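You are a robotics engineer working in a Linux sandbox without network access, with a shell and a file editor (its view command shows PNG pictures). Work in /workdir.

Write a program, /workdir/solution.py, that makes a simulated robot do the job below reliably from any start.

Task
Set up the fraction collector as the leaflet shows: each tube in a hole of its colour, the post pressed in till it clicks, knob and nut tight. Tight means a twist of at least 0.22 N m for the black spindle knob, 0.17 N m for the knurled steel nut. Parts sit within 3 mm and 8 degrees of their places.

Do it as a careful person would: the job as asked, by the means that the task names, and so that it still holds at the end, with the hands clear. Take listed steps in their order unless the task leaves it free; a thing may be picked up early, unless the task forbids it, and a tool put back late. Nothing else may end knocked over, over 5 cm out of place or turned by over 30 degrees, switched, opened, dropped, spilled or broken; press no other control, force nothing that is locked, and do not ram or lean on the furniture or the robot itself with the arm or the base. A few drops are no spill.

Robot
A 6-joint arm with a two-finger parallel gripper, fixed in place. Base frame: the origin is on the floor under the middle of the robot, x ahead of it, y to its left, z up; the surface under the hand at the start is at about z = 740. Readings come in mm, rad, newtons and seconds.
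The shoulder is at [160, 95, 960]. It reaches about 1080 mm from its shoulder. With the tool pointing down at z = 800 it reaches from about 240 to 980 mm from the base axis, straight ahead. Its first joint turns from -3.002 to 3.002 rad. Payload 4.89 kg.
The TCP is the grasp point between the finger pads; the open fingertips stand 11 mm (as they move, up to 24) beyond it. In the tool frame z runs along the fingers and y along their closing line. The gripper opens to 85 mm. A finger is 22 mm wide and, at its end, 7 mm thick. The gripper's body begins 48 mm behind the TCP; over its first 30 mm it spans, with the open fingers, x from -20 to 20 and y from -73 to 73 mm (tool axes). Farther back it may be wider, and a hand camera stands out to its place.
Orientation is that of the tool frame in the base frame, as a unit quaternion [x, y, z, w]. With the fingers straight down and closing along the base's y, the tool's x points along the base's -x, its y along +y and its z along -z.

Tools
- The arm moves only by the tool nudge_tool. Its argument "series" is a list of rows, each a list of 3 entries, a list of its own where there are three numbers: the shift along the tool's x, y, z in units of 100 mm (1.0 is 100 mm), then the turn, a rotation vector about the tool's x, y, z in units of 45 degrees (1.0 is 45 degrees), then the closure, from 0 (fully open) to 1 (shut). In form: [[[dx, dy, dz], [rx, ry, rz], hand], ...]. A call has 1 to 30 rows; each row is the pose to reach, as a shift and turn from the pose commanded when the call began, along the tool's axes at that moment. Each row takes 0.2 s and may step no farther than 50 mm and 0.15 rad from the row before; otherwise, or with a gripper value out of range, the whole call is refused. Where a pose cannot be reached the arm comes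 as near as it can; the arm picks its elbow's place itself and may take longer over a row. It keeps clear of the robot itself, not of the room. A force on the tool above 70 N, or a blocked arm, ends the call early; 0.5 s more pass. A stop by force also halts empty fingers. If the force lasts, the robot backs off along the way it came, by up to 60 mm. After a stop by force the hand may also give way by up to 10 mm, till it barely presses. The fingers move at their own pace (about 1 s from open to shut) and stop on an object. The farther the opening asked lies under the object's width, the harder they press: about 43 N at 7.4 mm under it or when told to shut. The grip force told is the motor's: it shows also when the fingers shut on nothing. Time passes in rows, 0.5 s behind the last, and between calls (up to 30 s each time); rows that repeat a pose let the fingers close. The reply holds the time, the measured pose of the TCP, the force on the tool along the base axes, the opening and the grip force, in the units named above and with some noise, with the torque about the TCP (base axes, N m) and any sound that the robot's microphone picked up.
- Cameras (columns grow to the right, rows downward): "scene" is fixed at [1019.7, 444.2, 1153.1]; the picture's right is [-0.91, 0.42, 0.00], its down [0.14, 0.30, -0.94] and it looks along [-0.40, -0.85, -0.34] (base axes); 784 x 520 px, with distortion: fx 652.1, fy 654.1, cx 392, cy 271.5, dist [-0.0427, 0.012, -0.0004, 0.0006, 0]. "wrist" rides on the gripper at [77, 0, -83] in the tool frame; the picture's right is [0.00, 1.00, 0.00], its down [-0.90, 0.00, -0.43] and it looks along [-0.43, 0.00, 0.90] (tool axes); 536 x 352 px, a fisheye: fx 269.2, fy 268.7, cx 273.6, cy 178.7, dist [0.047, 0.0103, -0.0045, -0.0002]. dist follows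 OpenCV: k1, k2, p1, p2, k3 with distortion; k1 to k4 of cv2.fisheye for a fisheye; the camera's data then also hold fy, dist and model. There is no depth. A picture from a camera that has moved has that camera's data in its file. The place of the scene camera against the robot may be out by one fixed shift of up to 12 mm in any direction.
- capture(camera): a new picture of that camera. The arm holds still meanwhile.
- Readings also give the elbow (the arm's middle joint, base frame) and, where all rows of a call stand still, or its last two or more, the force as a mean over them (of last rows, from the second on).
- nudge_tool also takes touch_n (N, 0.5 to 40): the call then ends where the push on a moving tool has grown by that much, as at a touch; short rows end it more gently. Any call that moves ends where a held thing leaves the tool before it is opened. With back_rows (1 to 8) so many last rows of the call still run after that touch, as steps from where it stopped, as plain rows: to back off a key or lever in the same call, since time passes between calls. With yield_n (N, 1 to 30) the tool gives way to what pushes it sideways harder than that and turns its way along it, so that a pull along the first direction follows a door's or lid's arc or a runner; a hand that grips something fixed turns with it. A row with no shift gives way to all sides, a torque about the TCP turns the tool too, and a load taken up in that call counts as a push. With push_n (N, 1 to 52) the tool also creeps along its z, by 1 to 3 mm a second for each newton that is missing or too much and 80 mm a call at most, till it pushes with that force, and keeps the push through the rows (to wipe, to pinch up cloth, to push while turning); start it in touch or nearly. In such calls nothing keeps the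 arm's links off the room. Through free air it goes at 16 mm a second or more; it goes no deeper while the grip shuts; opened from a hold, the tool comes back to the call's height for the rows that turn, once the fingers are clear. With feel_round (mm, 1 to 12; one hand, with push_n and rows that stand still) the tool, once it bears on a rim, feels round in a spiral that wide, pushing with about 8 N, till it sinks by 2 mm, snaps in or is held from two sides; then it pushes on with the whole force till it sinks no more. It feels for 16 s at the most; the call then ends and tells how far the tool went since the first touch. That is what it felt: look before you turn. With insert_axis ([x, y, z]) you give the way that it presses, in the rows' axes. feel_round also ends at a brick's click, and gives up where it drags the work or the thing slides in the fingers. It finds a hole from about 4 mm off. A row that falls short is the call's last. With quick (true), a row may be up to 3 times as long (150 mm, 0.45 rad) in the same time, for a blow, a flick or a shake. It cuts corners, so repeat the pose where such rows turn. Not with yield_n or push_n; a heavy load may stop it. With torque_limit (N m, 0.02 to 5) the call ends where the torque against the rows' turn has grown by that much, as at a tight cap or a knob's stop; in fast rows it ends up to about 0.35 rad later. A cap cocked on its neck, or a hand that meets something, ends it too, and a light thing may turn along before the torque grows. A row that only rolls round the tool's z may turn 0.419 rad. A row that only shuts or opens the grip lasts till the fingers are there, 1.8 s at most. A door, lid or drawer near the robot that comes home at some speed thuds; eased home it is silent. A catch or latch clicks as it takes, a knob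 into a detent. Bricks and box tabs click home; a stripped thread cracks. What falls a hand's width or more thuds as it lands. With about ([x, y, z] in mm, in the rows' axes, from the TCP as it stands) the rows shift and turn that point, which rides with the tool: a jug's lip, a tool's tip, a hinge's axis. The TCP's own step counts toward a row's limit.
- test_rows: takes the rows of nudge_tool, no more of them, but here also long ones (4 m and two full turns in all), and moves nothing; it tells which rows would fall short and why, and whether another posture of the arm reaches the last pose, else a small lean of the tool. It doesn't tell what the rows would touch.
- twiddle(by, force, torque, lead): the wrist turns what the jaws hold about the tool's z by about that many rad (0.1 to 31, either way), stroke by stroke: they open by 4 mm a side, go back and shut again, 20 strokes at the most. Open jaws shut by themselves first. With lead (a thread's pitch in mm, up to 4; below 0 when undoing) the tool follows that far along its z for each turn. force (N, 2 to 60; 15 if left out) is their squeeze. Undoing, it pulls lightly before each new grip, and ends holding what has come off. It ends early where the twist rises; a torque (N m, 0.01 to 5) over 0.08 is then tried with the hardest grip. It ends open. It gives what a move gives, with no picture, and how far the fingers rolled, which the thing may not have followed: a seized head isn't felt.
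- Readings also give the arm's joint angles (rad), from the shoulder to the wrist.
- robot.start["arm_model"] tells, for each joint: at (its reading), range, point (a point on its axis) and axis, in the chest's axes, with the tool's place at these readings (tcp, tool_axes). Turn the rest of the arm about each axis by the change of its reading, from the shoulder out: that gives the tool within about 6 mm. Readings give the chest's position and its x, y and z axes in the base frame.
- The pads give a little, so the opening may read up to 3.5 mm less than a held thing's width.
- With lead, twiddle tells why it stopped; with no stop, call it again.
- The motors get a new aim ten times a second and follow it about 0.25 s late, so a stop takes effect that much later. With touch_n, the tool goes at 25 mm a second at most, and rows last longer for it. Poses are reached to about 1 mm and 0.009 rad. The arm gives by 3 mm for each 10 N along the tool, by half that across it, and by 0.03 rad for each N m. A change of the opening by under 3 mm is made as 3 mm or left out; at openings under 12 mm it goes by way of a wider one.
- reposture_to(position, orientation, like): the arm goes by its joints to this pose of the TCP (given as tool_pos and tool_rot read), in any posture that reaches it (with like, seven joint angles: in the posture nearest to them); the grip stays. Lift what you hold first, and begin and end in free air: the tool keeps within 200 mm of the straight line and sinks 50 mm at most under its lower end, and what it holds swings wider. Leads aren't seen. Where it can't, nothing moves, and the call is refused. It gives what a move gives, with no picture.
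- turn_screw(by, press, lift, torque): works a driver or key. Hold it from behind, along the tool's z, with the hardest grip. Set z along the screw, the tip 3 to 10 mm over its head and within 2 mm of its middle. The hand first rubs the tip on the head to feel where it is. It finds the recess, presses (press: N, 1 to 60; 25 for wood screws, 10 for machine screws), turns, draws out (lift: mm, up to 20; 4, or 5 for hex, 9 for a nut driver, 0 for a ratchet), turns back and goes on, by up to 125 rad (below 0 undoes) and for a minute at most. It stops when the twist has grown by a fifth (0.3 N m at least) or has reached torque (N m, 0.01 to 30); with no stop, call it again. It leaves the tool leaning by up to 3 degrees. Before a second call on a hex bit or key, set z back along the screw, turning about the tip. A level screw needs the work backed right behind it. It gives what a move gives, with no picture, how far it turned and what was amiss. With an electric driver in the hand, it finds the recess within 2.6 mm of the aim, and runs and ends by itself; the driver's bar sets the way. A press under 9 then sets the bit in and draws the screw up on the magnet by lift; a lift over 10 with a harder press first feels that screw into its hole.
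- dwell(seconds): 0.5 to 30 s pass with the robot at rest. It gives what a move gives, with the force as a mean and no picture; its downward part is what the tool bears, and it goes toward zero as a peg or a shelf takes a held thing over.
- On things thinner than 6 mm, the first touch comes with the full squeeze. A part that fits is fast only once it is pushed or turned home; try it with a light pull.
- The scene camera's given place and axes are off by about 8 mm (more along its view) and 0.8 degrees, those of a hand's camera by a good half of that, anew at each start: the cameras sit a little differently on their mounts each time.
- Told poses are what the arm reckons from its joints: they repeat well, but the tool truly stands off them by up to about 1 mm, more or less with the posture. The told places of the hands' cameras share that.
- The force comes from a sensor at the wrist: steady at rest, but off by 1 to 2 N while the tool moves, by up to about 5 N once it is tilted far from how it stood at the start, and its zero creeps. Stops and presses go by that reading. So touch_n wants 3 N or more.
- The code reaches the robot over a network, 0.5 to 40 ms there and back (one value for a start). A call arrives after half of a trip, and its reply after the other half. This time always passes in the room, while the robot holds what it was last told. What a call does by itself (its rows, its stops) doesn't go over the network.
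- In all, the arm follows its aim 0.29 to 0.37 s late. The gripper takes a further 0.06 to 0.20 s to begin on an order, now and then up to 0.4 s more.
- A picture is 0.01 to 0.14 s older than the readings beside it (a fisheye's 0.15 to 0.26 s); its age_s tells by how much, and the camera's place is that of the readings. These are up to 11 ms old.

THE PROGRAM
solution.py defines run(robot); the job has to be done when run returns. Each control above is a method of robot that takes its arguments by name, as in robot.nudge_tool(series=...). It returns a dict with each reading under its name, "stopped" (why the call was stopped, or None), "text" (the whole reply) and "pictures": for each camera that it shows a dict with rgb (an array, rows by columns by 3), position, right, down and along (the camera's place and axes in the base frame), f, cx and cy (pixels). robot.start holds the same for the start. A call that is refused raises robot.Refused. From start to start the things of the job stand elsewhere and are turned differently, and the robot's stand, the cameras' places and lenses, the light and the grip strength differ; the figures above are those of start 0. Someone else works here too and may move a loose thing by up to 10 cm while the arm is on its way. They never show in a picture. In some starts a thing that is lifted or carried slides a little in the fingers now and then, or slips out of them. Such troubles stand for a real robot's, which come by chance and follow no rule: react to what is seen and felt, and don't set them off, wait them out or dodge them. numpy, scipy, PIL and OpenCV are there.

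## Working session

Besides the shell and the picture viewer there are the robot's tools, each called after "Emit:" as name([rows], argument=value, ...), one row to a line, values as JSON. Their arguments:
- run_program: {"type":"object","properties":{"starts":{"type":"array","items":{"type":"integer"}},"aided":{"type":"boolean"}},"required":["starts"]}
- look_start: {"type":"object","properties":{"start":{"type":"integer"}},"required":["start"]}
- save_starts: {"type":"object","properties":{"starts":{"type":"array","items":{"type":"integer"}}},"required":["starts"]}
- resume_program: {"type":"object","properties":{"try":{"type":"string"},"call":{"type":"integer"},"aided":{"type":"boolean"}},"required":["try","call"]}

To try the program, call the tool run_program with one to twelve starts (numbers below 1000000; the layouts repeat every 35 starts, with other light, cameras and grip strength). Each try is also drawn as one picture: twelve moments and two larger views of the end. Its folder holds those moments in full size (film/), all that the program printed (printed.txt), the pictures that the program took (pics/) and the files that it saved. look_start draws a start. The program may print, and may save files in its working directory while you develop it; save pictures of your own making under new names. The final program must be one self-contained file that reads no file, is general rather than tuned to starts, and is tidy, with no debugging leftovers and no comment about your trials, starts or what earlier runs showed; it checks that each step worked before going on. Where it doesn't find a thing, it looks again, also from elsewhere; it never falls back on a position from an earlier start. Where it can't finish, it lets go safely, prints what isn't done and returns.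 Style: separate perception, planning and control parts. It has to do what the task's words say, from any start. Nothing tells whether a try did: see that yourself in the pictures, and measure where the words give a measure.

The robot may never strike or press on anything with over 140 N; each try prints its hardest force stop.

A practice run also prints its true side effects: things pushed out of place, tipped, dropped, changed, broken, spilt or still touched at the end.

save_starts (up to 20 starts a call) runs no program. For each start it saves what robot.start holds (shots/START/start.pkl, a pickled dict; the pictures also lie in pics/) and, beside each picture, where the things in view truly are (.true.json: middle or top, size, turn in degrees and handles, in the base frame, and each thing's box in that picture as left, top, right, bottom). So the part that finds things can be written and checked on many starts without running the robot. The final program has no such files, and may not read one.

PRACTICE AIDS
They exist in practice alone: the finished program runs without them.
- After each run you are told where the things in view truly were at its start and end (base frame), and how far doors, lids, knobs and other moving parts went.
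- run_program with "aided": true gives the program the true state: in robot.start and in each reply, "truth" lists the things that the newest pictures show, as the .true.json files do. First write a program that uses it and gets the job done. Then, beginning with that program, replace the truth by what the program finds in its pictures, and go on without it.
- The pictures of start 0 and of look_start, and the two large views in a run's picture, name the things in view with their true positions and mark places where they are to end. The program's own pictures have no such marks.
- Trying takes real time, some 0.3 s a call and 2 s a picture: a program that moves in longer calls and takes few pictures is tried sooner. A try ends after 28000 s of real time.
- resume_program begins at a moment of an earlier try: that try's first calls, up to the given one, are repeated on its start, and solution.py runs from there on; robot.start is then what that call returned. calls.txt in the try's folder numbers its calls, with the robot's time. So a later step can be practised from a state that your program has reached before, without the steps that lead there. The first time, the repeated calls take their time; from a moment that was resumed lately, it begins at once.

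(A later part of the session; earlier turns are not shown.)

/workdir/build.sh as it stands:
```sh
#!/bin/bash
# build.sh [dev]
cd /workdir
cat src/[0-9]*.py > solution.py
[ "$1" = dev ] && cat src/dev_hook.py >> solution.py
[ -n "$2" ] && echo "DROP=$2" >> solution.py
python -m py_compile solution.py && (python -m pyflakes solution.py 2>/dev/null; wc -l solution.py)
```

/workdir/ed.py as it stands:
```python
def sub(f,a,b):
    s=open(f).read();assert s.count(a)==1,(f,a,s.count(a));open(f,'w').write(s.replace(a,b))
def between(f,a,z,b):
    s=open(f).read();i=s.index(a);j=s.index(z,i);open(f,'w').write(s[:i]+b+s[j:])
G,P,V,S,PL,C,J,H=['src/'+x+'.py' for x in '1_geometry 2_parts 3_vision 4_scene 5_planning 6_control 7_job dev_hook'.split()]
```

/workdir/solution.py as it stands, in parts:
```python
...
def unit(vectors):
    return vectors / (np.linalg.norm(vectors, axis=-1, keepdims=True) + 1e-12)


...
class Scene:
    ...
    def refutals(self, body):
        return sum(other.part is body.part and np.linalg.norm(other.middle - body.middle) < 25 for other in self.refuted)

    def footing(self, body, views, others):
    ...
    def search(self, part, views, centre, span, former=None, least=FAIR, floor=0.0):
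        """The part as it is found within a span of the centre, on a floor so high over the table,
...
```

```bash
cd /workdir && cat src/5_planning.py src/6_control.py
```

```text
# ======================================================================================
# Planning
# ======================================================================================

class Kinematics:
    """The arm's joints for a pose of the tool, with the elbow up."""

    UPPER_ARM, FOREARM, OFFSET, WRIST, TOOL = 425.0, 392.0, 134.0, 100.0, 242.0
    # The robot's body limits how far the upper arm may lean back: turns of the first joint, least lifts.
    BODY = (0.4, 0.6, 0.8, 1.2, 2.05, 2.15), (-0.6, -0.34, -0.26, -0.25, 0.05, 2.0)

    def __init__(self, start):
        model = start["arm_model"]
        self.shoulder = np.array(start["chest position"]) + model["point"][0]
        self.limits = np.delete(np.array(model["range"], float), 2, axis=0)

    def polar(self, point):
        x, y = point[:2] - self.shoulder[:2]
        return np.hypot(x, y), np.arctan2(y, x)

    def point(self, reach, bearing, z):
        return (self.shoulder + reach * level(bearing)) * (1, 1, 0) + z * UP

    def solve(self, tool, margin=0.12):
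        """Joint angles and points along the arm's links, or None if out of reach."""
        along = tool[:3, 2]
        wrist = tool[:3, 3] - self.TOOL * along
        reach, bearing = self.polar(wrist)
        if reach < 2 * self.OFFSET:
            return None
        pan = bearing - np.arcsin(self.OFFSET / reach)
        out, side = level(pan), level(pan + np.pi / 2)
        link = unit(np.cross(along, side))
        corner = wrist - self.WRIST * link
        end = corner - self.OFFSET * side
        x, z = (end - self.shoulder) @ out, end[2] - self.shoulder[2]
        a, b = self.UPPER_ARM, self.FOREARM
        cosine = (x * x + z * z - a * a - b * b) / (2 * a * b)
        if abs(cosine) > np.cos(0.3):
            return None
        bend = np.arccos(cosine)
        lift = np.arctan2(x, z) - np.arctan2(b * np.sin(bend), a + b * np.cos(bend))
        pitch = lift + bend + np.arctan2(link[2], link @ out)
        roll = np.arctan2(np.cross(link, -tool[:3, 0]) @ along, link @ -tool[:3, 0])
        joints = np.array([pan, lift, bend, pitch, np.arccos(along @ side), roll])
        if np.any(joints < self.limits[:, 0] + margin) or np.any(joints > self.limits[:, 1] - margin):
            return None
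        if lift < np.interp(pan, *self.BODY) + margin / 2:
            return None
        elbow = self.shoulder + a * (np.sin(lift) * out + np.cos(lift) * UP)
        links = np.vstack([np.linspace(wrist, corner, 3), np.linspace(corner, end, 4)[1:],
                           np.linspace(end, elbow, 8)[1:]])
        return joints, links

    def coordinates(self, tool):
        """Reach, bearing, height, heading and tilt. The heading follows the last joint."""
        solution = self.solve(tool, margin=-0.1)
        reach, bearing = self.polar(tool[:3, 3])
        guess = solution[0][0] - solution[0][5] if solution else bearing
        return np.array([reach, bearing, tool[2, 3], guess + wrap(heading_of(tool) - guess), tilt_of(tool)])

    def within_reach(self, reach, bearing, z, heading, tilt):
        """The pose with these coordinates, moved in or out as far as the arm needs."""
        for change in sorted(range(-296, 297, 8), key=abs):
            tool = tool_pose(self.point(reach + change, bearing, z), heading, tilt)
            if self.solve(tool, margin=0.0):
                return tool
        return tool_pose(self.point(reach, bearing, z), heading, tilt)


class Obstacles:
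    """The table, the drive, and points on all that the arm must keep off."""

    AMPLE = 40.0

    def __init__(self, points, table, drive, kinematics):
        self.tree, self.table, self.drive, self.kinematics = cKDTree(points), table, drive, kinematics

    def gap(self, body):
        near, skin = self.tree.data[self.tree.query_ball_point(body.middle, body.radius + 20)], body.skin
        gap = body.distance(near).min() if len(near) else self.AMPLE
        low = skin[skin[:, 2] < self.table + DECK + 10]
        if self.drive and len(low):
            gap = min(gap, self.drive.distance(low).min())
        return min(gap, self.AMPLE, skin[:, 2].min() - self.table + 2.5)

    def slack(self, tool, opening, load=None):
        """The room that the hand, the arm and the load have at this pose."""
        solution = self.kinematics.solve(tool)
        if solution is None:
            return -np.inf
        fingers, housing = hand_bodies(tool, opening)
        slack = min(self.gap(fingers), self.gap(housing) - 8, self.tree.query(solution[1])[0].min() - 70)
        return min(slack, self.gap(load)) if load else slack


# A goal is a pose for a part, and how far above that pose the part may first touch something.
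Goal = namedtuple("Goal", "pose entry")
# A grasp ends either at the goal or, with a lean, at rest on the table.
Grasp = namedtuple("Grasp", "tool width opening lean slack")


def by_its_ends(hold):
    return abs(hold[1, 2]) > 0.7


def upright_tilt(hold):
    """The hand's tilt at which a part that is held like this stands upright."""
    return np.arctan2(-hold[0, 2], -hold[2, 2])


def resting_tilt(hold, lean):
    """The hand's tilt at which a part that is held like this has this lean."""
    return 0.0 if by_its_ends(hold) else wrap(upright_tilt(hold) - lean)


def headroom(body, hold, tilt, opening):
    """How far the hand at this tilt stays over the table when it rests the body there."""
    tool = tool_pose((0, 0, 0), 0, tilt)
    fingers, housing = (piece.skin[:, 2].min() for piece in hand_bodies(tool, opening))
    return min(fingers, housing - 8) - carry(tool @ hold, body.shape.skin)[:, 2].min()


def posed_over(goal, hold, heading, tilt):
    """The hand's pose at which the held part's origin is at the goal's."""
    tool = tool_pose((0, 0, 0), heading, tilt)
    return shifted(tool, goal[:3, 3] - (tool @ hold)[:3, 3])


class Planner:
    TILTS = rad((0, 12, -12, 20, 28, -24, 36, -34, 43, -48, -55))
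    LEAST_TILT, MOST_TILT = rad(-56), rad(44)
    TRANSIT = 150.0
    ENOUGH = 4.0
    # What it costs to set a part down on the way: nearer to upright, or only where there is more room.
    RIGHTING, MOVING = 8.0, 22.0

    def __init__(self, kinematics, scene):
        self.kinematics, self.scene = kinematics, scene
        self.fixtures = np.array([[1e4, 0, 0]])
        self.blocked = []

    def obstacles(self, without=None):
        points = [body.skin for body in self.scene.bodies if body is not without]
        return Obstacles(np.vstack(points + [self.fixtures]), self.scene.table, self.scene.the(DRIVE), self.kinematics)

    def headings(self, point, step=15):
        """Headings all round, beginning with those that point away from the robot."""
        turns = sorted(np.arange(-180 + step, 181, step), key=abs)
        return self.kinematics.polar(point)[1] + rad(turns)

    def route(self, start, goal, opening, hold=None, load=None):
        """Poses that lead up, across and down to the goal, as low as is safe."""
        kinematics, obstacles = self.kinematics, self.obstacles()
        first, last = kinematics.coordinates(start), kinematics.coordinates(goal)
        lowest = max(first[2], last[2])
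        if np.linalg.norm(start[:2, 3] - goal[:2, 3]) > 90:
            hanging = start[2, 3] - load.skin[:, 2].min() if load else 0
            lowest = max(lowest, self.scene.table + self.TRANSIT + max(hanging, 30))
        routes = []
        for height in lowest + np.array([0, 30, 60, 100, 150, 200]):
            corners = [first, np.r_[first[:2], height, first[3:]], np.r_[last[:2], height, last[3:]], last]
            poses = []
            for a, b in zip(corners, corners[1:]):
                count = int(np.max(np.abs(b - a) * (1, max(a[0], b[0]), 1, 300, 300)) / 36 + 0.98)
                poses += [kinematics.within_reach(*c) for c in np.linspace(a, b, count + 1)[1:]]
            worst = np.inf
            for pose in poses[:-1]:
                aside = min(np.linalg.norm(pose[:2, 3] - end[:2, 3])
                            + 100 * abs(wrap(heading_of(pose) - heading_of(end))) for end in (start, goal))
                if aside > 3:
                    room = obstacles.slack(pose, opening, load and load.at(pose @ hold))
                    worst = min(worst, room - min(20, aside / 3))
            routes.append((worst, poses[:-1] + [goal]))
            if worst >= 0:
                break
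        return best_of(routes)[1]

    def viewpoint(self, body, view, near, opening, earlier=(), hold=None, load=None, distance=185):
        """A pose close to another that shows the body from a side that the earlier eyes lack."""
        obstacles, others = self.obstacles(), self.scene.around(body)
        camera = carry(inverse(view.tool), view.eye)
        sides = [unit(body.spot - eye) for eye in earlier]
        aims = [unit(np.array(aim)) for aim in ((-0.42, 0, 1), (-0.2, 0, 1), (0.05, 0, 1), (-0.1, 0.8, 1), (-0.1, -0.8, 1))]
        options = []
        for heading in self.headings(body.spot, 20):
            for tilt in rad((0, 18, 34, -16)):
                axes = tool_pose((0, 0, 0), heading, tilt)
                for rank, aim in enumerate(aims):
                    ray = carry(axes, aim)
                    apart = min([np.arccos(np.clip(ray @ side, -1, 1)) for side in sides] + [rad(42)])
                    slant = abs(np.arccos(-ray[2]) - rad(33))
                    for farther in (0, 45, 110):
                        tool = shifted(axes, body.spot - (distance + farther) * ray - carry(axes, camera))
                        cost = (0.35 * abs(wrap(heading - heading_of(near))) + 0.5 * abs(tilt - tilt_of(near))
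                                + 0.06 * rank + farther / 150 - 3 * apart + 0.8 * slant)
                        options.append((cost, tool))
        clear = []
        for _, tool in sorted(options, key=lambda item: item[0]):
            if self.kinematics.solve(tool, margin=0.25) is None:
                continue
            carried = load and load.at(tool @ hold)
            share = view.imagined_from(tool, opening, carried).share_shown(body, others)
            if share > 0.25 and obstacles.slack(tool, opening, carried) > 18:
                clear.append((share, tool))
                if share > 0.75 or len(clear) > 25:
                    break
        return best_of(clear)[1]

    def placing(self, part, hold, goal, obstacles, opening):
        """The hand's pose that brings the held part to its goal, and the slack there."""
        tilt = upright_tilt(hold)
        if part.period:
            first = yaw_of(goal.pose) - yaw_of(tool_pose((0, 0, 0), 0, tilt) @ hold)
            headings = first + rad(np.arange(0, 360, part.period))
        else:
            headings = self.headings(goal.pose[:3, 3])
        options = []
        for heading in headings:
            tool = posed_over(goal.pose, hold, heading, tilt)
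            slack = min(obstacles.slack(shifted(tool, z * UP), opening) for z in (0, goal.entry + 35))
            away = abs(wrap(heading - self.kinematics.polar(tool[:3, 3])[1]))
            options.append((min(slack, 7) - 0.4 * away, tool, slack))
        return max(options, key=lambda item: item[0])[1:]

    def handles(self, body):
        """Where a body can be held: a cost, a point, the width there, depths and headings.
        One that lies on its side can also be held lower down or by its ends, and an upturned cup by its stem."""
        part, grip = body.part, carry(body.pose, body.part.grip)
        both_ways = np.arctan2(body.pose[1, 2], body.pose[0, 2]) + np.array([0, np.pi])
        if part is ARM or part is POST and body.is_level:
            yield 0, grip, part.width, part.depths, yaw_of(body.pose) + rad(np.arange(0, 360, min(part.period, 180)))
        else:
            yield 0, grip, part.width, part.depths, self.headings(grip) if body.is_level else both_ways
        if part is CUP and body.pose[2, 2] < -0.9:
            yield 0, carry(body.pose, 9 * UP), 7.6, (6, 3), self.headings(grip)
        if abs(body.pose[2, 2]) < 0.4 and part is not ARM:
            length = 2 * body.centre[2]
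            for share in (0.5, 0.2) if part in RACKED else ():
                yield 6, carry(body.pose, share * length * UP), part.width, part.depths, both_ways
            for aside in (0, -5, 5) if length < 75 else ():
                yield 10, body.middle + aside * level(both_ways[0] + np.pi / 2), length, (4, 0), both_ways + np.pi / 2

    def grips(self, body):
        """Ways to put the hand round a body: a cost, the hand's pose and the width between the fingers.
        Slanting fingers whose corner would touch the table are moved up along their tips' edge."""
        for cost, point, width, depths, headings in self.handles(body):
            bearing = self.kinematics.polar(point)[1]
            for tilt, heading, (rank, depth) in product(self.TILTS, headings, enumerate(depths)):
                axes = tool_pose((0, 0, 0), heading, tilt)
                edge, along = axes[:3, 0] * np.sign(axes[2, 0]), axes[:3, 2]
                corner = point + depth * along - 11 * edge
                aside = np.clip((self.scene.table + 2 - corner[2]) / edge[2], 0, 6) if tilt else 0
                tool = shifted(axes, point + (depth - fingertip(width)) * along + aside * edge)
                blocked = sum(np.abs(tool - other)[:3, 3].max() < 10 and angle_between(tool, other) < rad(10)
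                              for other in self.blocked)
                yield cost + 4 * abs(tilt) + 0.4 * abs(wrap(heading - bearing)) + 0.8 * rank + 15 * blocked, tool, width

    def endings(self, body, tool, width):
        """What a grasp can end in: None for the goal, or a lean at rest on the table; with a cost."""
        part, hold = body.part, inverse(tool) @ body.pose
        if by_its_ends(hold):
            yield self.MOVING, np.pi / 2
            return
        tilt, leans = upright_tilt(hold), []
        if abs(tilt) < (rad(1.5) if part in (KNOB, NUT) else rad(46)):
            yield 4 * abs(tilt), None
        if abs(tilt) > rad(5) or self.kinematics.polar(body.origin)[0] > 780:
            leans += [0]
        if abs(tilt) > rad(56) and part not in (ARM, *PLATES):
            leans += [90, 180] if body.is_level else [90]
        for lean in np.sign(tilt) * rad(leans):
            resting = resting_tilt(hold, lean)
            if self.LEAST_TILT <= resting <= self.MOST_TILT and headroom(body, hold, resting, width + 12) > -0.5:
                righted = abs(lean) <= max(lean_of(body.pose) - rad(45), 0)
                yield (self.RIGHTING if righted else self.MOVING) + 3 * abs(resting - rad(12)), lean

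    def ways(self, body):
        """Each grip that the arm reaches with each of its endings: a cost, the pose, the width and the lean."""
        for cost, tool, width in self.grips(body):
            if all(self.kinematics.solve(shifted(tool, z * UP)) for z in (0, 55)):
                for extra, lean in self.endings(body, tool, width):
                    yield cost + extra, tool, width, lean

    def room(self, body, tool, opening, obstacles):
        """The slack of the open hand as it comes down round a body."""
        slack = min(obstacles.slack(shifted(tool, z * UP), opening) for z in (0, 25, 55))
        return min(slack, 3 * hand_bodies(tool, opening)[0].distance(body.skin).min() + 1)

    def tightness(self, slack):
        return max(0, 8 - slack) * 0.4 + max(0, self.ENOUGH - slack) * 4

    def grasp(self, body, goal, hand):
        """The best way to take the body on its way to the goal, staying with the hand's turn if that will do."""
        part, obstacles = body.part, self.obstacles(without=body)
        there = np.linalg.norm((hand[:3, 3] - body.spot)[:2]) < 60
        ways = [(cost - 1.5 * (there and angle_between(tool, hand) < rad(6)), tool, width, lean)
                for cost, tool, width, lean in self.ways(body)]
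        at_goal, rated = {}, []
        for cost, tool, width, lean in sorted(ways, key=lambda item: item[0]):
            if rated and best_of(rated)[0] > -cost:
                break
            hold = inverse(tool) @ body.pose
            for extra, opening in ((0, width + 13), (1, width + 8)):
                slack = self.room(body, tool, opening, obstacles)
                if lean is None and slack > -5:
                    key = tuple(np.round(10 * hold[:3] if part.period else 10 * hold[:3, 2:]).ravel())
                    if key not in at_goal:
                        at_goal[key] = self.placing(part, hold, goal, obstacles, width + 7)[1]
                    slack = min(slack, at_goal[key] + 2)
                rated.append((-cost - extra - self.tightness(slack), Grasp(tool, width, opening, lean, slack)))
        grasp = best_of(rated)[1]
        if grasp is None or grasp.slack < -4:
            raise Trouble(f"there is no room to take the {part.name}")
        return grasp

    def resting_places(self, load, hold, tilt, opening, obstacles):
        """Poses of the hand at this tilt that rest the load on a free part of the table, the best first."""
        for room in (75, 55, 40):
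            places = self.scene.map.free_places(self.scene.bodies, room + max(0, load.radius - 40))
            reach = np.linalg.norm(places[:, :2] - self.kinematics.shoulder[:2], axis=1)
            cost = np.linalg.norm(places - load.middle, axis=1) + 5 * np.maximum(np.abs(reach - 580) - 130, 0)
            for place in places[np.argsort(cost)][:1500:40]:
                for heading in self.headings(place, 30):
                    axes = tool_pose((0, 0, 0), heading, tilt)
                    body = load.at(axes @ hold)
                    foot = np.r_[body.middle[:2], body.skin[:, 2].min()]
                    tool = shifted(axes, place + self.scene.table * UP - foot)
                    if min(obstacles.slack(shifted(tool, z * UP), opening) for z in (3, 60)) > 4:
                        yield tool

    def is_handy(self, body, obstacles):
        """Whether the body can be taken well where it is, without being moved first."""
        most = self.MOVING - 2
        return any(cost + self.tightness(self.room(body, tool, width + 13, obstacles)) < most
                   for cost, tool, width, _ in self.ways(body) if cost < most)

    def setting_down(self, load, hold, lean, opening):
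        """The hand's pose that rests the load at about this lean, if possible where it is easy to take again."""
        obstacles, exact = self.obstacles(), resting_tilt(hold, lean)
        for tilt in exact - np.sign(exact) * rad((0, 4, 8)):
            if headroom(load, hold, tilt, opening) > -1.5:
                tools = []
                for tool in islice(self.resting_places(load, hold, tilt, opening, obstacles), 60):
                    if self.is_handy(load.at(tool @ hold), obstacles):
                        return tool
                    tools.append(tool)
                if tools:
                    return tools[0]
        raise Trouble(f"there is no room to set the {load.part.name} down")


# ======================================================================================
# Control
# ======================================================================================

class Arm:
    """Moves the hand, and knows what it holds."""

    STEP, TURN, WIDEST = 45.0, 0.14, 85.0
    GIVE = np.array([0.14, 0.14, 0.3])

    def __init__(self, robot):
        self.robot, self.reading = robot, robot.start
        self.opening = self.WIDEST
        self.part, self.width, self.hold, self.first_hold = None, None, None, None
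        self.free_force, self.free_torque = np.zeros(3), 0.0

    @property
    def tool(self):
        return frame(self.reading["tool_pos"], Rotation.from_quat(self.reading["tool_rot"]).as_rotvec())

    @property
    def load(self):
        return self.part and Body(self.part.shape, self.tool @ self.hold, self.part)

    @property
    def force(self):
        return np.array(self.reading.get("mean force", self.reading["ft_force"]), float)

    @property
    def push(self):
        """The force on the hand, beyond that when it last hung free."""
        return self.force - self.free_force

    @property
    def slide(self):
        """How far the load has slid along the pads since it was taken."""
        return np.linalg.norm((self.hold - self.first_hold)[[0, 2], 3])

    def send(self, moves, **options):
        """Runs one call. Each move is a pose relative to the hand's present one."""
        closure = float(np.clip(1 - self.opening / self.WIDEST, 0, 1))
        rows = [[(move[:3, 3] / 100).tolist(),
                 (Rotation.from_matrix(move[:3, :3]).as_rotvec() / rad(45)).tolist(), closure] for move in moves]
        self.reading = self.robot.nudge_tool(series=rows, **options)
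        return not self.reading["stopped"]

    def nudge(self, shift):
        """A short step along the base's axes, and a rest in which the force is read."""
        self.send([frame(shift @ self.tool[:3, :3])] * 3)

    def follow(self, poses, step=STEP, **options):
        """Goes through the poses. Tells whether it got to the end without a stop."""
        while poses:
            path, last = [], self.tool
            for pose in poses:
                move = inverse(last) @ pose
                shift, turn = move[:3, 3], Rotation.from_matrix(move[:3, :3]).as_rotvec()
                count = int(max(np.linalg.norm(shift) / step, np.linalg.norm(turn) / self.TURN) + 0.999) or 1
                path += [last @ frame(shift * k / count, turn * k / count) for k in range(1, count + 1)]
                last = pose
            moves, poses = [inverse(self.tool) @ pose for pose in path[:28]], path[28:]
            if not self.send(moves + moves[-1:] * 2, **options):
                return False
        return True

    def line_up(self, pose):
        """Goes to a pose nearby as exactly as it can, and notes the force in free air there."""
        for _ in range(2):
            self.follow([pose], step=15)
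            if np.linalg.norm((self.tool - pose)[:2, 3]) < 0.7 and angle_between(self.tool, pose) < 0.01:
                break
        self.free_force = self.force

    def rise(self, height, **options):
        return self.follow([shifted(self.tool, height * UP)], step=15, **options)

    def lift(self, height):
        """Rises with a load. If the load is held back, goes down again and tells so."""
        start = self.tool
        if self.rise(height, touch_n=14) or not self.holds():
            return True
        self.follow([start], step=4)
        return False

    def touch_down(self, z, force, step=4):
        """Goes down to this height or until something pushes back. Tells whether something did."""
        return not self.follow([shifted(self.tool, (z - self.tool[2, 3]) * UP)], step, touch_n=force)

    def ease(self):
        """Gives way until nothing pushes on the hand."""
        if self.reading["stopped"]:
            self.nudge(0 * UP)
        for _ in range(4):
            if np.linalg.norm(self.push) > 3:
                self.nudge(np.clip(self.push * self.GIVE, -8, 8))

    def set_opening(self, opening):
        self.opening = float(np.clip(opening, 0, self.WIDEST))
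        self.nudge(0 * UP)

    def holds(self):
        return self.width - 4.5 < self.reading["grip_width"] < self.width + 3 and self.reading["grip_force"] > 4

    def grip(self, body, width):
        """Closes the fingers on a body, which they draw to their middle. Tells whether they hold it."""
        self.width = width
        self.set_opening(width - body.part.squeeze)
        if self.holds():
            hold = inverse(self.tool) @ body.pose
            middle = carry(hold, body.centre if by_its_ends(hold) else body.part.grip)
            self.part = body.part
            self.hold = self.first_hold = shifted(hold, (0, -middle[1], 0))
        return self.holds()

    def release(self, margin=7):
        self.part = None
        self.set_opening(self.width + margin)

    def press(self, force):
        """Presses down step by step, giving way sideways, up to a force. Tells whether it clicked."""
        for _ in range(25):
            self.nudge(np.clip(self.push * self.GIVE, -1, 1) * (1, 1, 0) - 2 * UP)
            if "snap" in self.reading["text"] or "click" in self.reading["text"]:
                return True
            if self.push[2] > force:
                break
        return False

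    def feel_in(self, force=9, radius=3):
        """Feels for the opening that the load rests on the rim of."""
        self.send([np.eye(4)] * 5, push_n=force, feel_round=radius, insert_axis=(-self.tool[2, :3]).tolist())

    def straighten(self, pose):
        """Turns the hand as in the pose, about the load's foot, as far as the load goes along."""
        self.ease()
        self.follow([shifted(pose, self.load.origin - (pose @ self.hold)[:3, 3])], torque_limit=0.15)

    def screw(self, lead, torque, lowest):
        """Turns what is between the jaws until the twist rises, going down with it."""
        z = self.tool[2, 3]
        for _ in range(5):
            self.reading = self.robot.twiddle(by=25, force=25, torque=torque, lead=lead)
            self.opening = self.reading["grip_width"]
            if self.reading["stopped"] or "stopped:" in self.reading["text"]:
                break
            z = max(z - lead * self.reading["fingers rolled"] / (2 * np.pi), lowest)
            self.rise(z - self.tool[2, 3])

    def zero_torque(self):
        """Notes the torque about the vertical while the hand is free."""
        torques = []
        for _ in range(4):
            self.nudge(0 * UP)
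            torques.append(self.reading["wrist_torque"][2])
        self.free_torque = np.mean(torques)

    def twist(self, torque):
        """Twists what the jaws hold until it bears a torque. Returns the most that it bore."""
        most = 0.0
        for turn in [0.008] * 5 + [0.018] * 20:
            self.send([frame(turn=(0, 0, turn))] * 3)
            most = max(most, self.reading["wrist_torque"][2] - self.free_torque)
            if most > torque:
                break
        return most
```

```bash
cd /workdir && cat src/7_job.py
```

```text
# ======================================================================================
# The job
# ======================================================================================

# A step brings a part to a pose that is given in the frame of a site, which is measured first.
# The part may first touch something at the entry's height over that pose. When it has found its
# way in, it still stands proud by so much. A thread is run down to a torque and must bear a least one.
Step = namedtuple("Step", "part site offset entry proud thread", defaults=(0, None))
Thread = namedtuple("Thread", "lead torque least")

STEPS = [
    Step(TURNTABLE, SPINDLE, frame((0, 0, 56)), 69),
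    Step(DISC, TURNTABLE, frame((0, 0, 36)), 33),
    Step(KNOB, DISC, frame((0, 0, 20)), 13, 8.3, Thread(1.25, 0.31, 0.25)),
    *(Step(TUBES[colour], DISC, frame((*hole, -32)), 39) for colour, hole in HOLES),
    Step(POST, POST_SOCKET, frame((*SOCKET, 50)), 25, 3),
    Step(ARM, POST, frame((0, 0, 94)), 23),
    Step(NUT, POST, frame((0, 0, 106)), 11, 6.3, Thread(1.0, 0.25, 0.2)),
    Step(COUNTER, ARM, frame((-ARM_SPAN, 0, 1)), 12),
    Step(CUP, COUNTER, frame((0, 0, 4.5)), 21),
]


class Job:
    TRIES = 5

    def __init__(self, robot):
        self.robot, self.arm, self.scene = robot, Arm(robot), Scene()
        self.kinematics = Kinematics(robot.start)
        self.planner = Planner(self.kinematics, self.scene)
        self.view = View(robot.start["pictures"]["wrist"], self.arm.tool, self.arm.opening, self.scene.camera)
        self.left, self.lost = list(STEPS), None

    # ---- going and looking

    def go(self, goal, opening=None):
        arm = self.arm
        arm.opening = opening or arm.opening
        for _ in range(3):
            through = arm.follow(self.planner.route(arm.tool, goal, arm.opening, arm.hold, arm.load))
            if np.linalg.norm(arm.force) > 14 or "force" in (arm.reading["stopped"] or ""):
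                arm.rise(40)
                raise Trouble("the hand met something on its way")
            self.check_load()
            if through and np.linalg.norm(arm.tool[:3, 3] - goal[:3, 3]) < 3:
                return
        raise Trouble("the arm did not get where it should")

    def look(self, pose=None, opening=None):
        if pose is not None:
            self.go(pose, opening)
        picture = self.robot.capture(camera="wrist")["pictures"]["wrist"]
        self.view = View(picture, self.arm.tool, self.arm.reading["grip_width"], self.scene.camera)
        if self.arm.part:
            self.see_load(self.view)
        return self.view

    def look_at(self, body, near, earlier=(), opening=None, distance=185):
        """A list with a view of the body from a new side, if there is room for one."""
        arm = self.arm
        pose = self.planner.viewpoint(body, self.view, near, opening or arm.opening, earlier,
                                      arm.hold, arm.load, distance)
        return [] if pose is None else [self.look(pose, opening)]

    def look_round(self, body, count, distance):
        views = []
        for _ in range(count):
            views += self.look_at(body, self.arm.tool, [view.eye for view in views], distance=distance)
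        return views

    def overview(self, reach, bearing, turns):
        """Views from high above, each some degrees to the side and with the hand turned by some."""
        poses = [self.kinematics.within_reach(reach, bearing + rad(aside), self.scene.table + 330,
                                              bearing + rad(aside + turn), 0) for aside, turn in turns]
        return [self.view for pose in poses if self.attempt(self.look, pose, Arm.WIDEST)]

    def eye_at(self, tool):
        return carry(tool @ inverse(self.view.tool), self.view.eye)

    # ---- finding things

    def survey(self):
        """Finds the drive, the leaflet, the loose parts and the bare table."""
        scene = self.scene
        views = self.survey_drive()
        drive = scene.the(DRIVE)
        reach, bearing = self.kinematics.polar(drive.middle)
        views += self.overview(min(reach + 110, 780), bearing,
                               [(33, -70), (24, 10), (11, -110), (0, 0), (-19, -25), (-11, 110)])
        disc = scene.search(DISC, views, drive.middle, 600)[1]
        if disc is None:
            views += self.overview(560, bearing, [(-22, -60), (0, 160), (30, 60)])
            disc = scene.search(DISC, views, drive.middle, 750)[1]
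        if disc is None:
            raise Trouble("the tube disc was not found")
        scene.replace(None, calibrate(scene.camera, disc, scene.table, views, [drive], (5, 4, 3, 2, 1.5)))
        scene.replace(drive, scene.confirm(drive, showing(drive, views, [])[5::-1], span=12)[1])
        scene.replace(None, scene.find_leaflet(views[-6:], bearing)[1])
        scene.map = TableMap(drive.middle, views, scene.table)
        for part in LOOSE_PARTS:
            scene.replace(None, scene.search(part, views, self.workplace(), 560, least=scene.SOME)[1])
        self.chart()
        self.calibrate_closely(views)
        self.clear_up_doubts(views)
        self.chart()

    def survey_drive(self):
        """Finds the drive near the place that the fixed camera looks at. Returns the views."""
        scene, fixed = self.scene, self.robot.start["pictures"]["scene"]
        centre = fixed["position"] + fixed["along"] * (scene.table + 100 - fixed["position"][2]) / fixed["along"][2]
        bearing, views = self.kinematics.polar(centre)[1], []
        for reach, turns in ((430, [(-30, 0), (-9, 0), (12, 0), (33, 0)]),
                             (430, [(55, -20), (20, 40), (-20, -40)]),
                             (600, [(-15, -60), (0, 120), (15, 60)])):
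            views += self.overview(reach, bearing, turns)
            if views:
                scene.camera.cast = np.median([view.colour_cast() for view in views], axis=0)
                if scene.first_sight(views, centre) and scene.replace(None, scene.search(DRIVE, views, centre, 560)[1]):
                    return views
        raise Trouble("the drive was not found")

    def workplace(self):
        return carry(self.scene.the(LEAFLET).pose, (0, -170, 0))

    def chart(self):
        for body in self.scene.bodies:
            self.scene.map.explain(body)
        self.planner.fixtures = self.scene.map.obstacles(self.scene.the(LEAFLET))

    def calibrate_closely(self, survey):
        """Learns the camera's mount from close views of the disc, and refits what was found."""
        scene = self.scene
        disc = scene.the(DISC)
        for _ in range(3):
            views, place, bearing = [], disc.origin, self.kinematics.polar(disc.origin)[1]
            for turn, tilt, distance in ((150, 0, 175), (80, 18, 150), (0, 0, 150), (-80, 18, 175), (-150, 0, 150)):
                views += self.look_at(disc, tool_pose(place, bearing + rad(turn), rad(tilt)), distance=distance)
            disc = self.recognise(disc, views[-2:])
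            if np.linalg.norm(disc.origin - place) < 8:
                break
        others = scene.around(disc)
        views = [view for view in views + survey if merit(disc, [view], others, blur=2.0)[0] > 0.2]
        disc = scene.replace(disc, calibrate(scene.camera, disc, scene.table, views, others, (4, 3, 2, 1.5, 1.5)))
        scene.table = disc.origin[2]
        for body in scene.loose() + [scene.the(DRIVE)]:
            others = scene.around(body)
            if body.part is DRIVE:
                body = scene.replace(body, body.at(shifted(body.pose, (scene.table - body.origin[2]) * UP)))
            if body is not disc:
                scene.replace(body, scene.settle(body, showing(body, survey, others)[:6], others,
                                                 0.01 if body.part is DRIVE else 2.0))

    def clear_up_doubts(self, survey):
        """Looks closely at the parts that were not seen well, and for those not seen at all."""
        scene, missing, doubtful = self.scene, [DISC] + LOOSE_PARTS, []
        for body in scene.loose():
            missing.remove(body.part)
            others = scene.around(body)
            if body.part is not DISC and merit(body, showing(body, survey, others)[:6], others)[0] < scene.GOOD:
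                doubtful.append((body.part, body))
        for part, body in doubtful + [(part, None) for part in missing]:
            self.attempt(lambda: self.make_sure(body or scene.replace(None, self.seek(part))))

    def make_sure(self, body):
        """Looks at a body from nearby until it is seen twice in one place."""
        for _ in range(3):
            views, place = self.look_round(body, 2, 215), body.middle
            body = self.recognise(body, views) if views else body
            if np.linalg.norm(body.middle - place) < 15:
                break
        return body

    def seek(self, part, former=None):
        """Looks for a part, first round where it was and then all over the table."""
        scene, views = self.scene, []
        scene.replace(former, None)
        reach, bearing = self.kinematics.polar(self.workplace())
        rounds = [(self.look_round, former, 4, 280)] * bool(former) + [
            (self.overview, min(reach + 110, 780), bearing,
             [(30, -60), (15, 20), (0, -110), (-19, -25), (-8, 110), (-26, 0)]),
            (self.overview, 430, bearing, [(-25, 0), (0, 0), (25, 0)]),
            (self.overview, 560, bearing, [(-22, -70), (0, 160), (25, 120), (40, 30)]),
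            (self.look_round, scene.the(DRIVE), 4, 300)]
        for number, (look, *arguments) in enumerate(rounds):
            views += look(*arguments)
            for guess in views and scene.guesses(part, views, former, self.workplace(), 560 if number < 2 else 750):
                if guess and scene.refutals(guess) < 2 and (found := self.inspect(guess)):
                    return found
        raise Trouble(f"the {part.name} was not found")

    def inspect(self, guess):
        """Looks at a guess from nearby. Returns the body that is found there, or None."""
        scene = self.scene
        scene.bodies.append(guess)
        try:
            views = self.look_round(guess, 3, 190 + guess.radius)
        finally:
            scene.replace(guess, None)
        found = views and scene.identify(guess, views)
        if not found:
            scene.refuted += [guess, guess]
        return found

    def recognise(self, body, views):
        """Updates a loose body from close views, or looks for it if they do not show it.
        One that has fallen over or onto the drive shows less well."""
        scene, part = self.scene, body.part
        poses = [body.pose]
        if (180, 0) in part.rests and body.is_level:
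            poses.append(turned(body.pose, (0, np.pi, 0), body.middle))
        if part is ARM:
            poses.append(turned(body.pose, np.pi * body.pose[:3, 2], body.middle))
        best, found = best_of(scene.confirm(body.at(pose), views, body) for pose in poses)
        plain = body.is_level and not scene.over_drive(body, 0)
        doubted = best < (scene.FAIR if plain else scene.RARE * scene.SOME)
        if best < scene.GOOD:
            other = scene.search(part, views[-1:], body.middle, 130, body)[1]
            better, other = scene.confirm(other, views[-1:], body) if other else (0.0, None)
            if doubted:
                scene.refuted.append(body)
            if better > max(best + 0.08, scene.GOOD if plain else scene.FAIR):
                found = other if doubted or np.linalg.norm(other.middle - found.middle) > 7 else found
            elif doubted:
                found = self.seek(part, body)
        return scene.replace(body, found)

    # ---- taking

    def goal(self, step, site=None):
        """Where the step's part belongs, by what is known of its site."""
        site = site or self.site(step)
        yaw = yaw_of(self.scene.the(DRIVE).pose)
        return Goal(standing(*(site.pose @ step.offset)[:3, 3], yaw), step.entry)

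    def site(self, step):
        if step.site in (SPINDLE, POST_SOCKET):
            return Body(step.site.shape, self.scene.the(DRIVE).pose, step.site)
        return self.scene.the(step.site)

    def choose(self, part, goal):
        """The loose body of this part that is nearest to the goal. What was lost is found first."""
        if self.lost:
            lost, self.lost = self.lost, None
            self.attempt(lambda: self.scene.replace(None, self.seek(part, lost)))
        bodies = [body for body in self.scene.loose() if body.part is part]
        if not bodies:
            bodies = [self.scene.replace(None, self.seek(part))]
        return min(bodies, key=lambda body: np.linalg.norm(body.origin - goal.pose[:3, 3]))

    def hover(self, body, grasp):
        """The pose over a grasp in which the fingers are clear of the body and its neighbours."""
        tips = hand_bodies(grasp.tool, grasp.opening)[0].skin[:, 2].min()
        least, obstacles = np.clip(body.skin[:, 2].max() + 16 - tips, 30, 70), self.planner.obstacles(without=body)
        poses = [shifted(grasp.tool, (least + more) * UP) for more in (0, 20, 40, 60)]
        return max(poses, key=lambda pose: min(obstacles.slack(pose, grasp.opening), 6))

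    def take(self, body, goal):
        """Looks closely at the body, grips it and lifts it. Returns the grasp."""
        arm, scene, part = self.arm, self.scene, body.part
        try:
            grasp = self.planner.grasp(body, goal, arm.tool)
        except Trouble:
            body = self.make_sure(body)
            grasp = self.planner.grasp(body, goal, arm.tool)
        for _ in range(4):
            hover = self.hover(body, grasp)
            views = self.look_at(body, hover, [self.eye_at(hover)], grasp.opening)
            views.append(self.look(hover, grasp.opening))
            body = self.recognise(body, views)
            grasp = self.planner.grasp(body, goal, arm.tool)
            if (self.view is views[-1] and np.linalg.norm((grasp.tool - hover)[:2, 3]) < 8
                    and angle_between(grasp.tool, hover) < rad(10)):
                break
        else:
            raise Trouble(f"the {part.name} was not seen twice in one place")
        tool, arm.opening = grasp.tool, grasp.opening
        arm.line_up(self.hover(body, grasp))
        if arm.touch_down(tool[2, 3], 5):
            arm.nudge(1.5 * UP)
        if arm.tool[2, 3] > tool[2, 3] + 4:
            self.planner.blocked.append(tool)
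            raise Trouble(f"the fingers met something on their way to the {part.name}")
        if not arm.grip(body, grasp.width):
            arm.set_opening(grasp.opening)
            self.planner.blocked.append(tool)
            raise Trouble(f"the fingers did not close on the {part.name}")
        if not arm.lift(50):
            arm.release()
            raise Trouble(f"the {part.name} is stuck")
        scene.replace(body, None)
        self.check_load()
        return grasp

    def check_load(self):
        """Notes it if the load has left the fingers."""
        arm = self.arm
        if arm.part and not arm.holds():
            self.lost, arm.part = arm.load, None
            raise Trouble(f"the {self.lost.part.name} slipped out of the fingers")

    def see_load(self, view):
        """Measures how the load sits in the fingers."""
        self.check_load()
        best, load = self.scene.held(self.arm.load.at(view.tool @ self.arm.first_hold), view)
        if best > 0.25:
            self.arm.hold = inverse(view.tool) @ load.pose
        view.load = self.arm.load

    # ---- placing

    def set_down(self, lean):
        """Rests the load on the table, to take it again in a better way."""
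        arm = self.arm
        self.go(shifted(self.planner.setting_down(arm.load, arm.hold, lean, arm.width + 12), 45 * UP))
        self.look()
        tool = self.planner.setting_down(arm.load, arm.hold, lean, arm.width + 12)
        self.go(shifted(tool, 20 * UP))
        arm.touch_down(tool[2, 3] - 4, 3.5, step=2)
        self.scene.replace(None, arm.load)
        arm.release(12)
        arm.rise(60)

    def seat(self, step, goal):
        """The hand's pose that has the load at its goal."""
        arm = self.arm
        tool, slack = self.planner.placing(arm.part, arm.hold, goal, self.planner.obstacles(), arm.width + 7)
        if slack < -3:
            self.give_up_grip(f"there is no room to fit the {step.part.name} as it is held")
        return tool

    def give_up_grip(self, reason):
        self.set_down(0.0)
        raise Trouble(reason)

    def align(self, step):
        """Looks at the load and its site, and brings the one over the other.
        Returns the goal and the hand's pose for it."""
        arm, scene = self.arm, self.scene
        for _ in range(3):
            site = self.site(step)
            hover = shifted(self.seat(step, self.goal(step)), (step.entry + 12) * UP)
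            above = self.view.imagined_from(hover, arm.opening, arm.load.at(hover @ arm.hold))
            clear = [above] if above.share_shown(site, scene.around(site)) > 0.4 else []
            views = []
            for _ in range(2 - len(clear)):
                views += self.look_at(site, hover, [view.eye for view in clear + views])
            hover = shifted(self.seat(step, self.goal(step)), (step.entry + 12) * UP)
            above = self.look(hover)
            shown = not views or above.share_shown(site, scene.around(site)) > 0.2
            best, fit = scene.confirm(site, [above] * bool(shown) + views, sag=0.3)
            if best > scene.SOME:
                goal = self.goal(step, fit.at(shifted(fit.pose, (site.origin[2] - fit.origin[2]) * UP)))
                return goal, self.seat(step, goal)
            self.find_drive()
        raise Trouble(f"the place for the {step.part.name} was not seen")

    def find_drive(self):
        scene, drive = self.scene, self.scene.the(DRIVE)
        views = self.look_round(drive, 3, 330)
        options = [scene.confirm(drive, views, span=14), scene.search(DRIVE, views, drive.middle, 150, drive)]
        best, found = best_of(options)
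        if best < scene.SOME:
            raise Trouble("the drive is not where it was")
        scene.move_drive(found)

    def insert(self, step, goal, seat):
        """Lowers the load into its place, feeling for the way. Tells whether it rests there."""
        arm = self.arm
        deep_enough = seat[2, 3] + step.proud + 2
        arm.line_up(shifted(seat, (step.entry + 4) * UP))
        for _ in range(3):
            if not arm.touch_down(seat[2, 3] - 9, 5, step=3):
                return False
            if arm.tool[2, 3] > deep_enough:
                arm.feel_in()
                arm.straighten(seat)
            self.check_load()
            sunk = arm.tool[2, 3] < deep_enough
            arm.ease()
            if sunk:
                break
        view = self.look()
        error = arm.load.middle - arm.load.at(goal.pose).middle
        if step.thread:
            return sunk and view.aside(arm.load.middle, error * (1, 1, 0)) < 4
        return view.aside(arm.load.middle, error) < 4 and abs(error[2]) < 7

    def tighten(self, step, seat):
        """Screws the load down and lets go. Tells whether it bore enough twist."""
        arm, thread, borne = self.arm, step.thread, 0.0
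        arm.part, aim = None, thread.least + 0.025
        for _ in range(3):
            arm.screw(thread.lead, thread.torque, seat[2, 3] + 1)
            arm.zero_torque()
            arm.set_opening(0)
            if not arm.holds():
                break
            borne = max(borne, arm.twist(aim))
            if borne > aim:
                break
        arm.release()
        return borne > thread.least

    def verify(self, body):
        """Looks whether a part that was let go sits where it should. If not, it counts as loose."""
        arm, scene = self.arm, self.scene
        arm.rise(np.clip(body.skin[:, 2].max() + 16 - arm.tool[2, 3] + fingertip(body.part.width), 30, 80))
        view = self.look()
        best, fit = scene.confirm(body, [view], span=4, sag=0.3)
        if best < scene.FAIR or np.linalg.norm(fit.middle - body.middle) > 3:
            scene.replace(None, body)
            best, fit = scene.confirm(body, [view] + self.look_at(body, arm.tool, [view.eye]), span=8)
            scene.replace(body, fit if best > scene.SOME else body)
            error = fit.middle - body.middle
            if best < scene.SOME or np.linalg.norm(error[:2]) > 4 or abs(error[2]) > 3.5:
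                raise Trouble(f"the {body.part.name} is not seen in its place")
            scene.replace(fit, None)
        if body.part in (DISC, ARM):
            body = body.at(standing(*body.origin, yaw_of(fit.pose)))
        scene.mounted.append(scene.replace(None, body))

    def place(self, step):
        arm, part = self.arm, step.part
        for _ in range(2):
            goal, seat = self.align(step)
            if step.thread and (abs(tilt_of(seat)) > rad(3) or arm.slide > 2.5):
                self.give_up_grip(f"the {part.name} sat askew in the fingers")
            home = self.insert(step, goal, seat)
            if part is POST:
                home = -9 < arm.tool[2, 3] - seat[2, 3] < step.entry - 10 and arm.press(40)
            arm.ease()
            if home:
                break
            arm.rise(seat[2, 3] + step.entry + 12 - arm.tool[2, 3])
        else:
            self.give_up_grip(f"the {part.name} did not go in")
        if not step.thread:
            arm.release()
        elif not self.tighten(step, seat):
            self.scene.replace(None, Body(part.shape, goal.pose, part))
            arm.rise(40)
            raise Trouble(f"the {part.name} did not get tight")
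        self.verify(Body(part.shape, goal.pose, part))

    # ---- the whole

    def attempt(self, action, *arguments):
        """Tells whether the action went through, and prints why if it did not."""
        try:
            action(*arguments)
        except Exception as trouble:
            print(f"Trouble: {trouble}.")
            return False
        return True

    def fit(self, step):
        """Takes the step's part, anew as long as it needs turning over, and puts it in its place."""
        for _ in range(4):
            if self.arm.part:
                return self.place(step)
            grasp = self.take(self.choose(step.part, self.goal(step)), self.goal(step))
            if grasp.lean is not None:
                self.set_down(grasp.lean)
        raise Trouble(f"the {step.part.name} is not yet the right way up")

    def carry_out(self, step):
        if not any(self.attempt(self.fit, step) for _ in range(self.TRIES)):
            raise Trouble(f"the {step.part.name} could not be fitted")

    def assemble(self):
        self.survey()
        while self.left:
            self.carry_out(self.left[0])
            self.left.pop(0)

    def let_go(self):
        """Rests any load on the table, upright or as it is held, or else on what is under it."""
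        arm = self.arm
        if arm.part and not self.attempt(self.set_down, 0.0) and arm.part:
            self.attempt(self.set_down, upright_tilt(arm.hold))
        if arm.part:
            arm.touch_down(self.scene.table, 3.5)
            arm.release()
            arm.rise(80)

    def withdraw(self):
        reach, bearing = self.kinematics.polar(self.arm.tool[:3, 3])
        self.go(self.kinematics.within_reach(min(reach, 520), bearing, self.scene.table + 330, bearing, 0))

    def run(self):
        for action in (self.assemble, self.let_go, self.withdraw):
            self.attempt(action)
        print("Not done: " + ", ".join(step.part.name for step in self.left) if self.left else "All is set up.")


def run(robot):
    Job(robot).run()
```

```bash
cd /workdir && cp -r src old/src_030 && python - <<'EOF'
from ed import *
sub(S, """        return sum(other.part is body.part and np.linalg.norm(other.middle - body.middle) < 25 for other in self.refuted)
""", """        alike = [other for other in self.refuted if other.part is body.part]
        return sum(np.linalg.norm(other.middle - body.middle) < 25 for other in alike)
""")
sub(PL, """        aims = [unit(np.array(aim)) for aim in ((-0.42, 0, 1), (-0.2, 0, 1), (0.05, 0, 1), (-0.1, 0.8, 1), (-0.1, -0.8, 1))]
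""", """        aims = unit(np.array([(-0.42, 0, 1), (-0.2, 0, 1), (0.05, 0, 1), (-0.1, 0.8, 1), (-0.1, -0.8, 1)]))
""")
EOF
./build.sh && awk 'length>120{print FILENAME": "FNR}' solution.py; python - <<'EOF'
import re,ast,collections
s=open('/workdir/solution.py').read()
t=ast.parse(s)
names=set()
for n in ast.walk(t):
    if isinstance(n,(ast.FunctionDef,ast.ClassDef)): names.add(n.name)
    if isinstance(n,ast.Name) and isinstance(n.ctx,ast.Store): names.add(n.id)
    if isinstance(n,ast.Attribute) and isinstance(n.ctx,ast.Store): names.add(n.attr)
for n in sorted(names):
    if len(re.findall(r'\b'+re.escape(n)+r'\b',s))<2: print('once',n)
print([l for l in s.splitlines() if re.search(r'open\(|pickle|truth|debug|DROP|start \d|trial',l)])
EOF
tail -5 solution.py
```

```text
2131 solution.py
[]
        print("Not done: " + ", ".join(step.part.name for step in self.left) if self.left else "All is set up.")


def run(robot):
    Job(robot).run()
```

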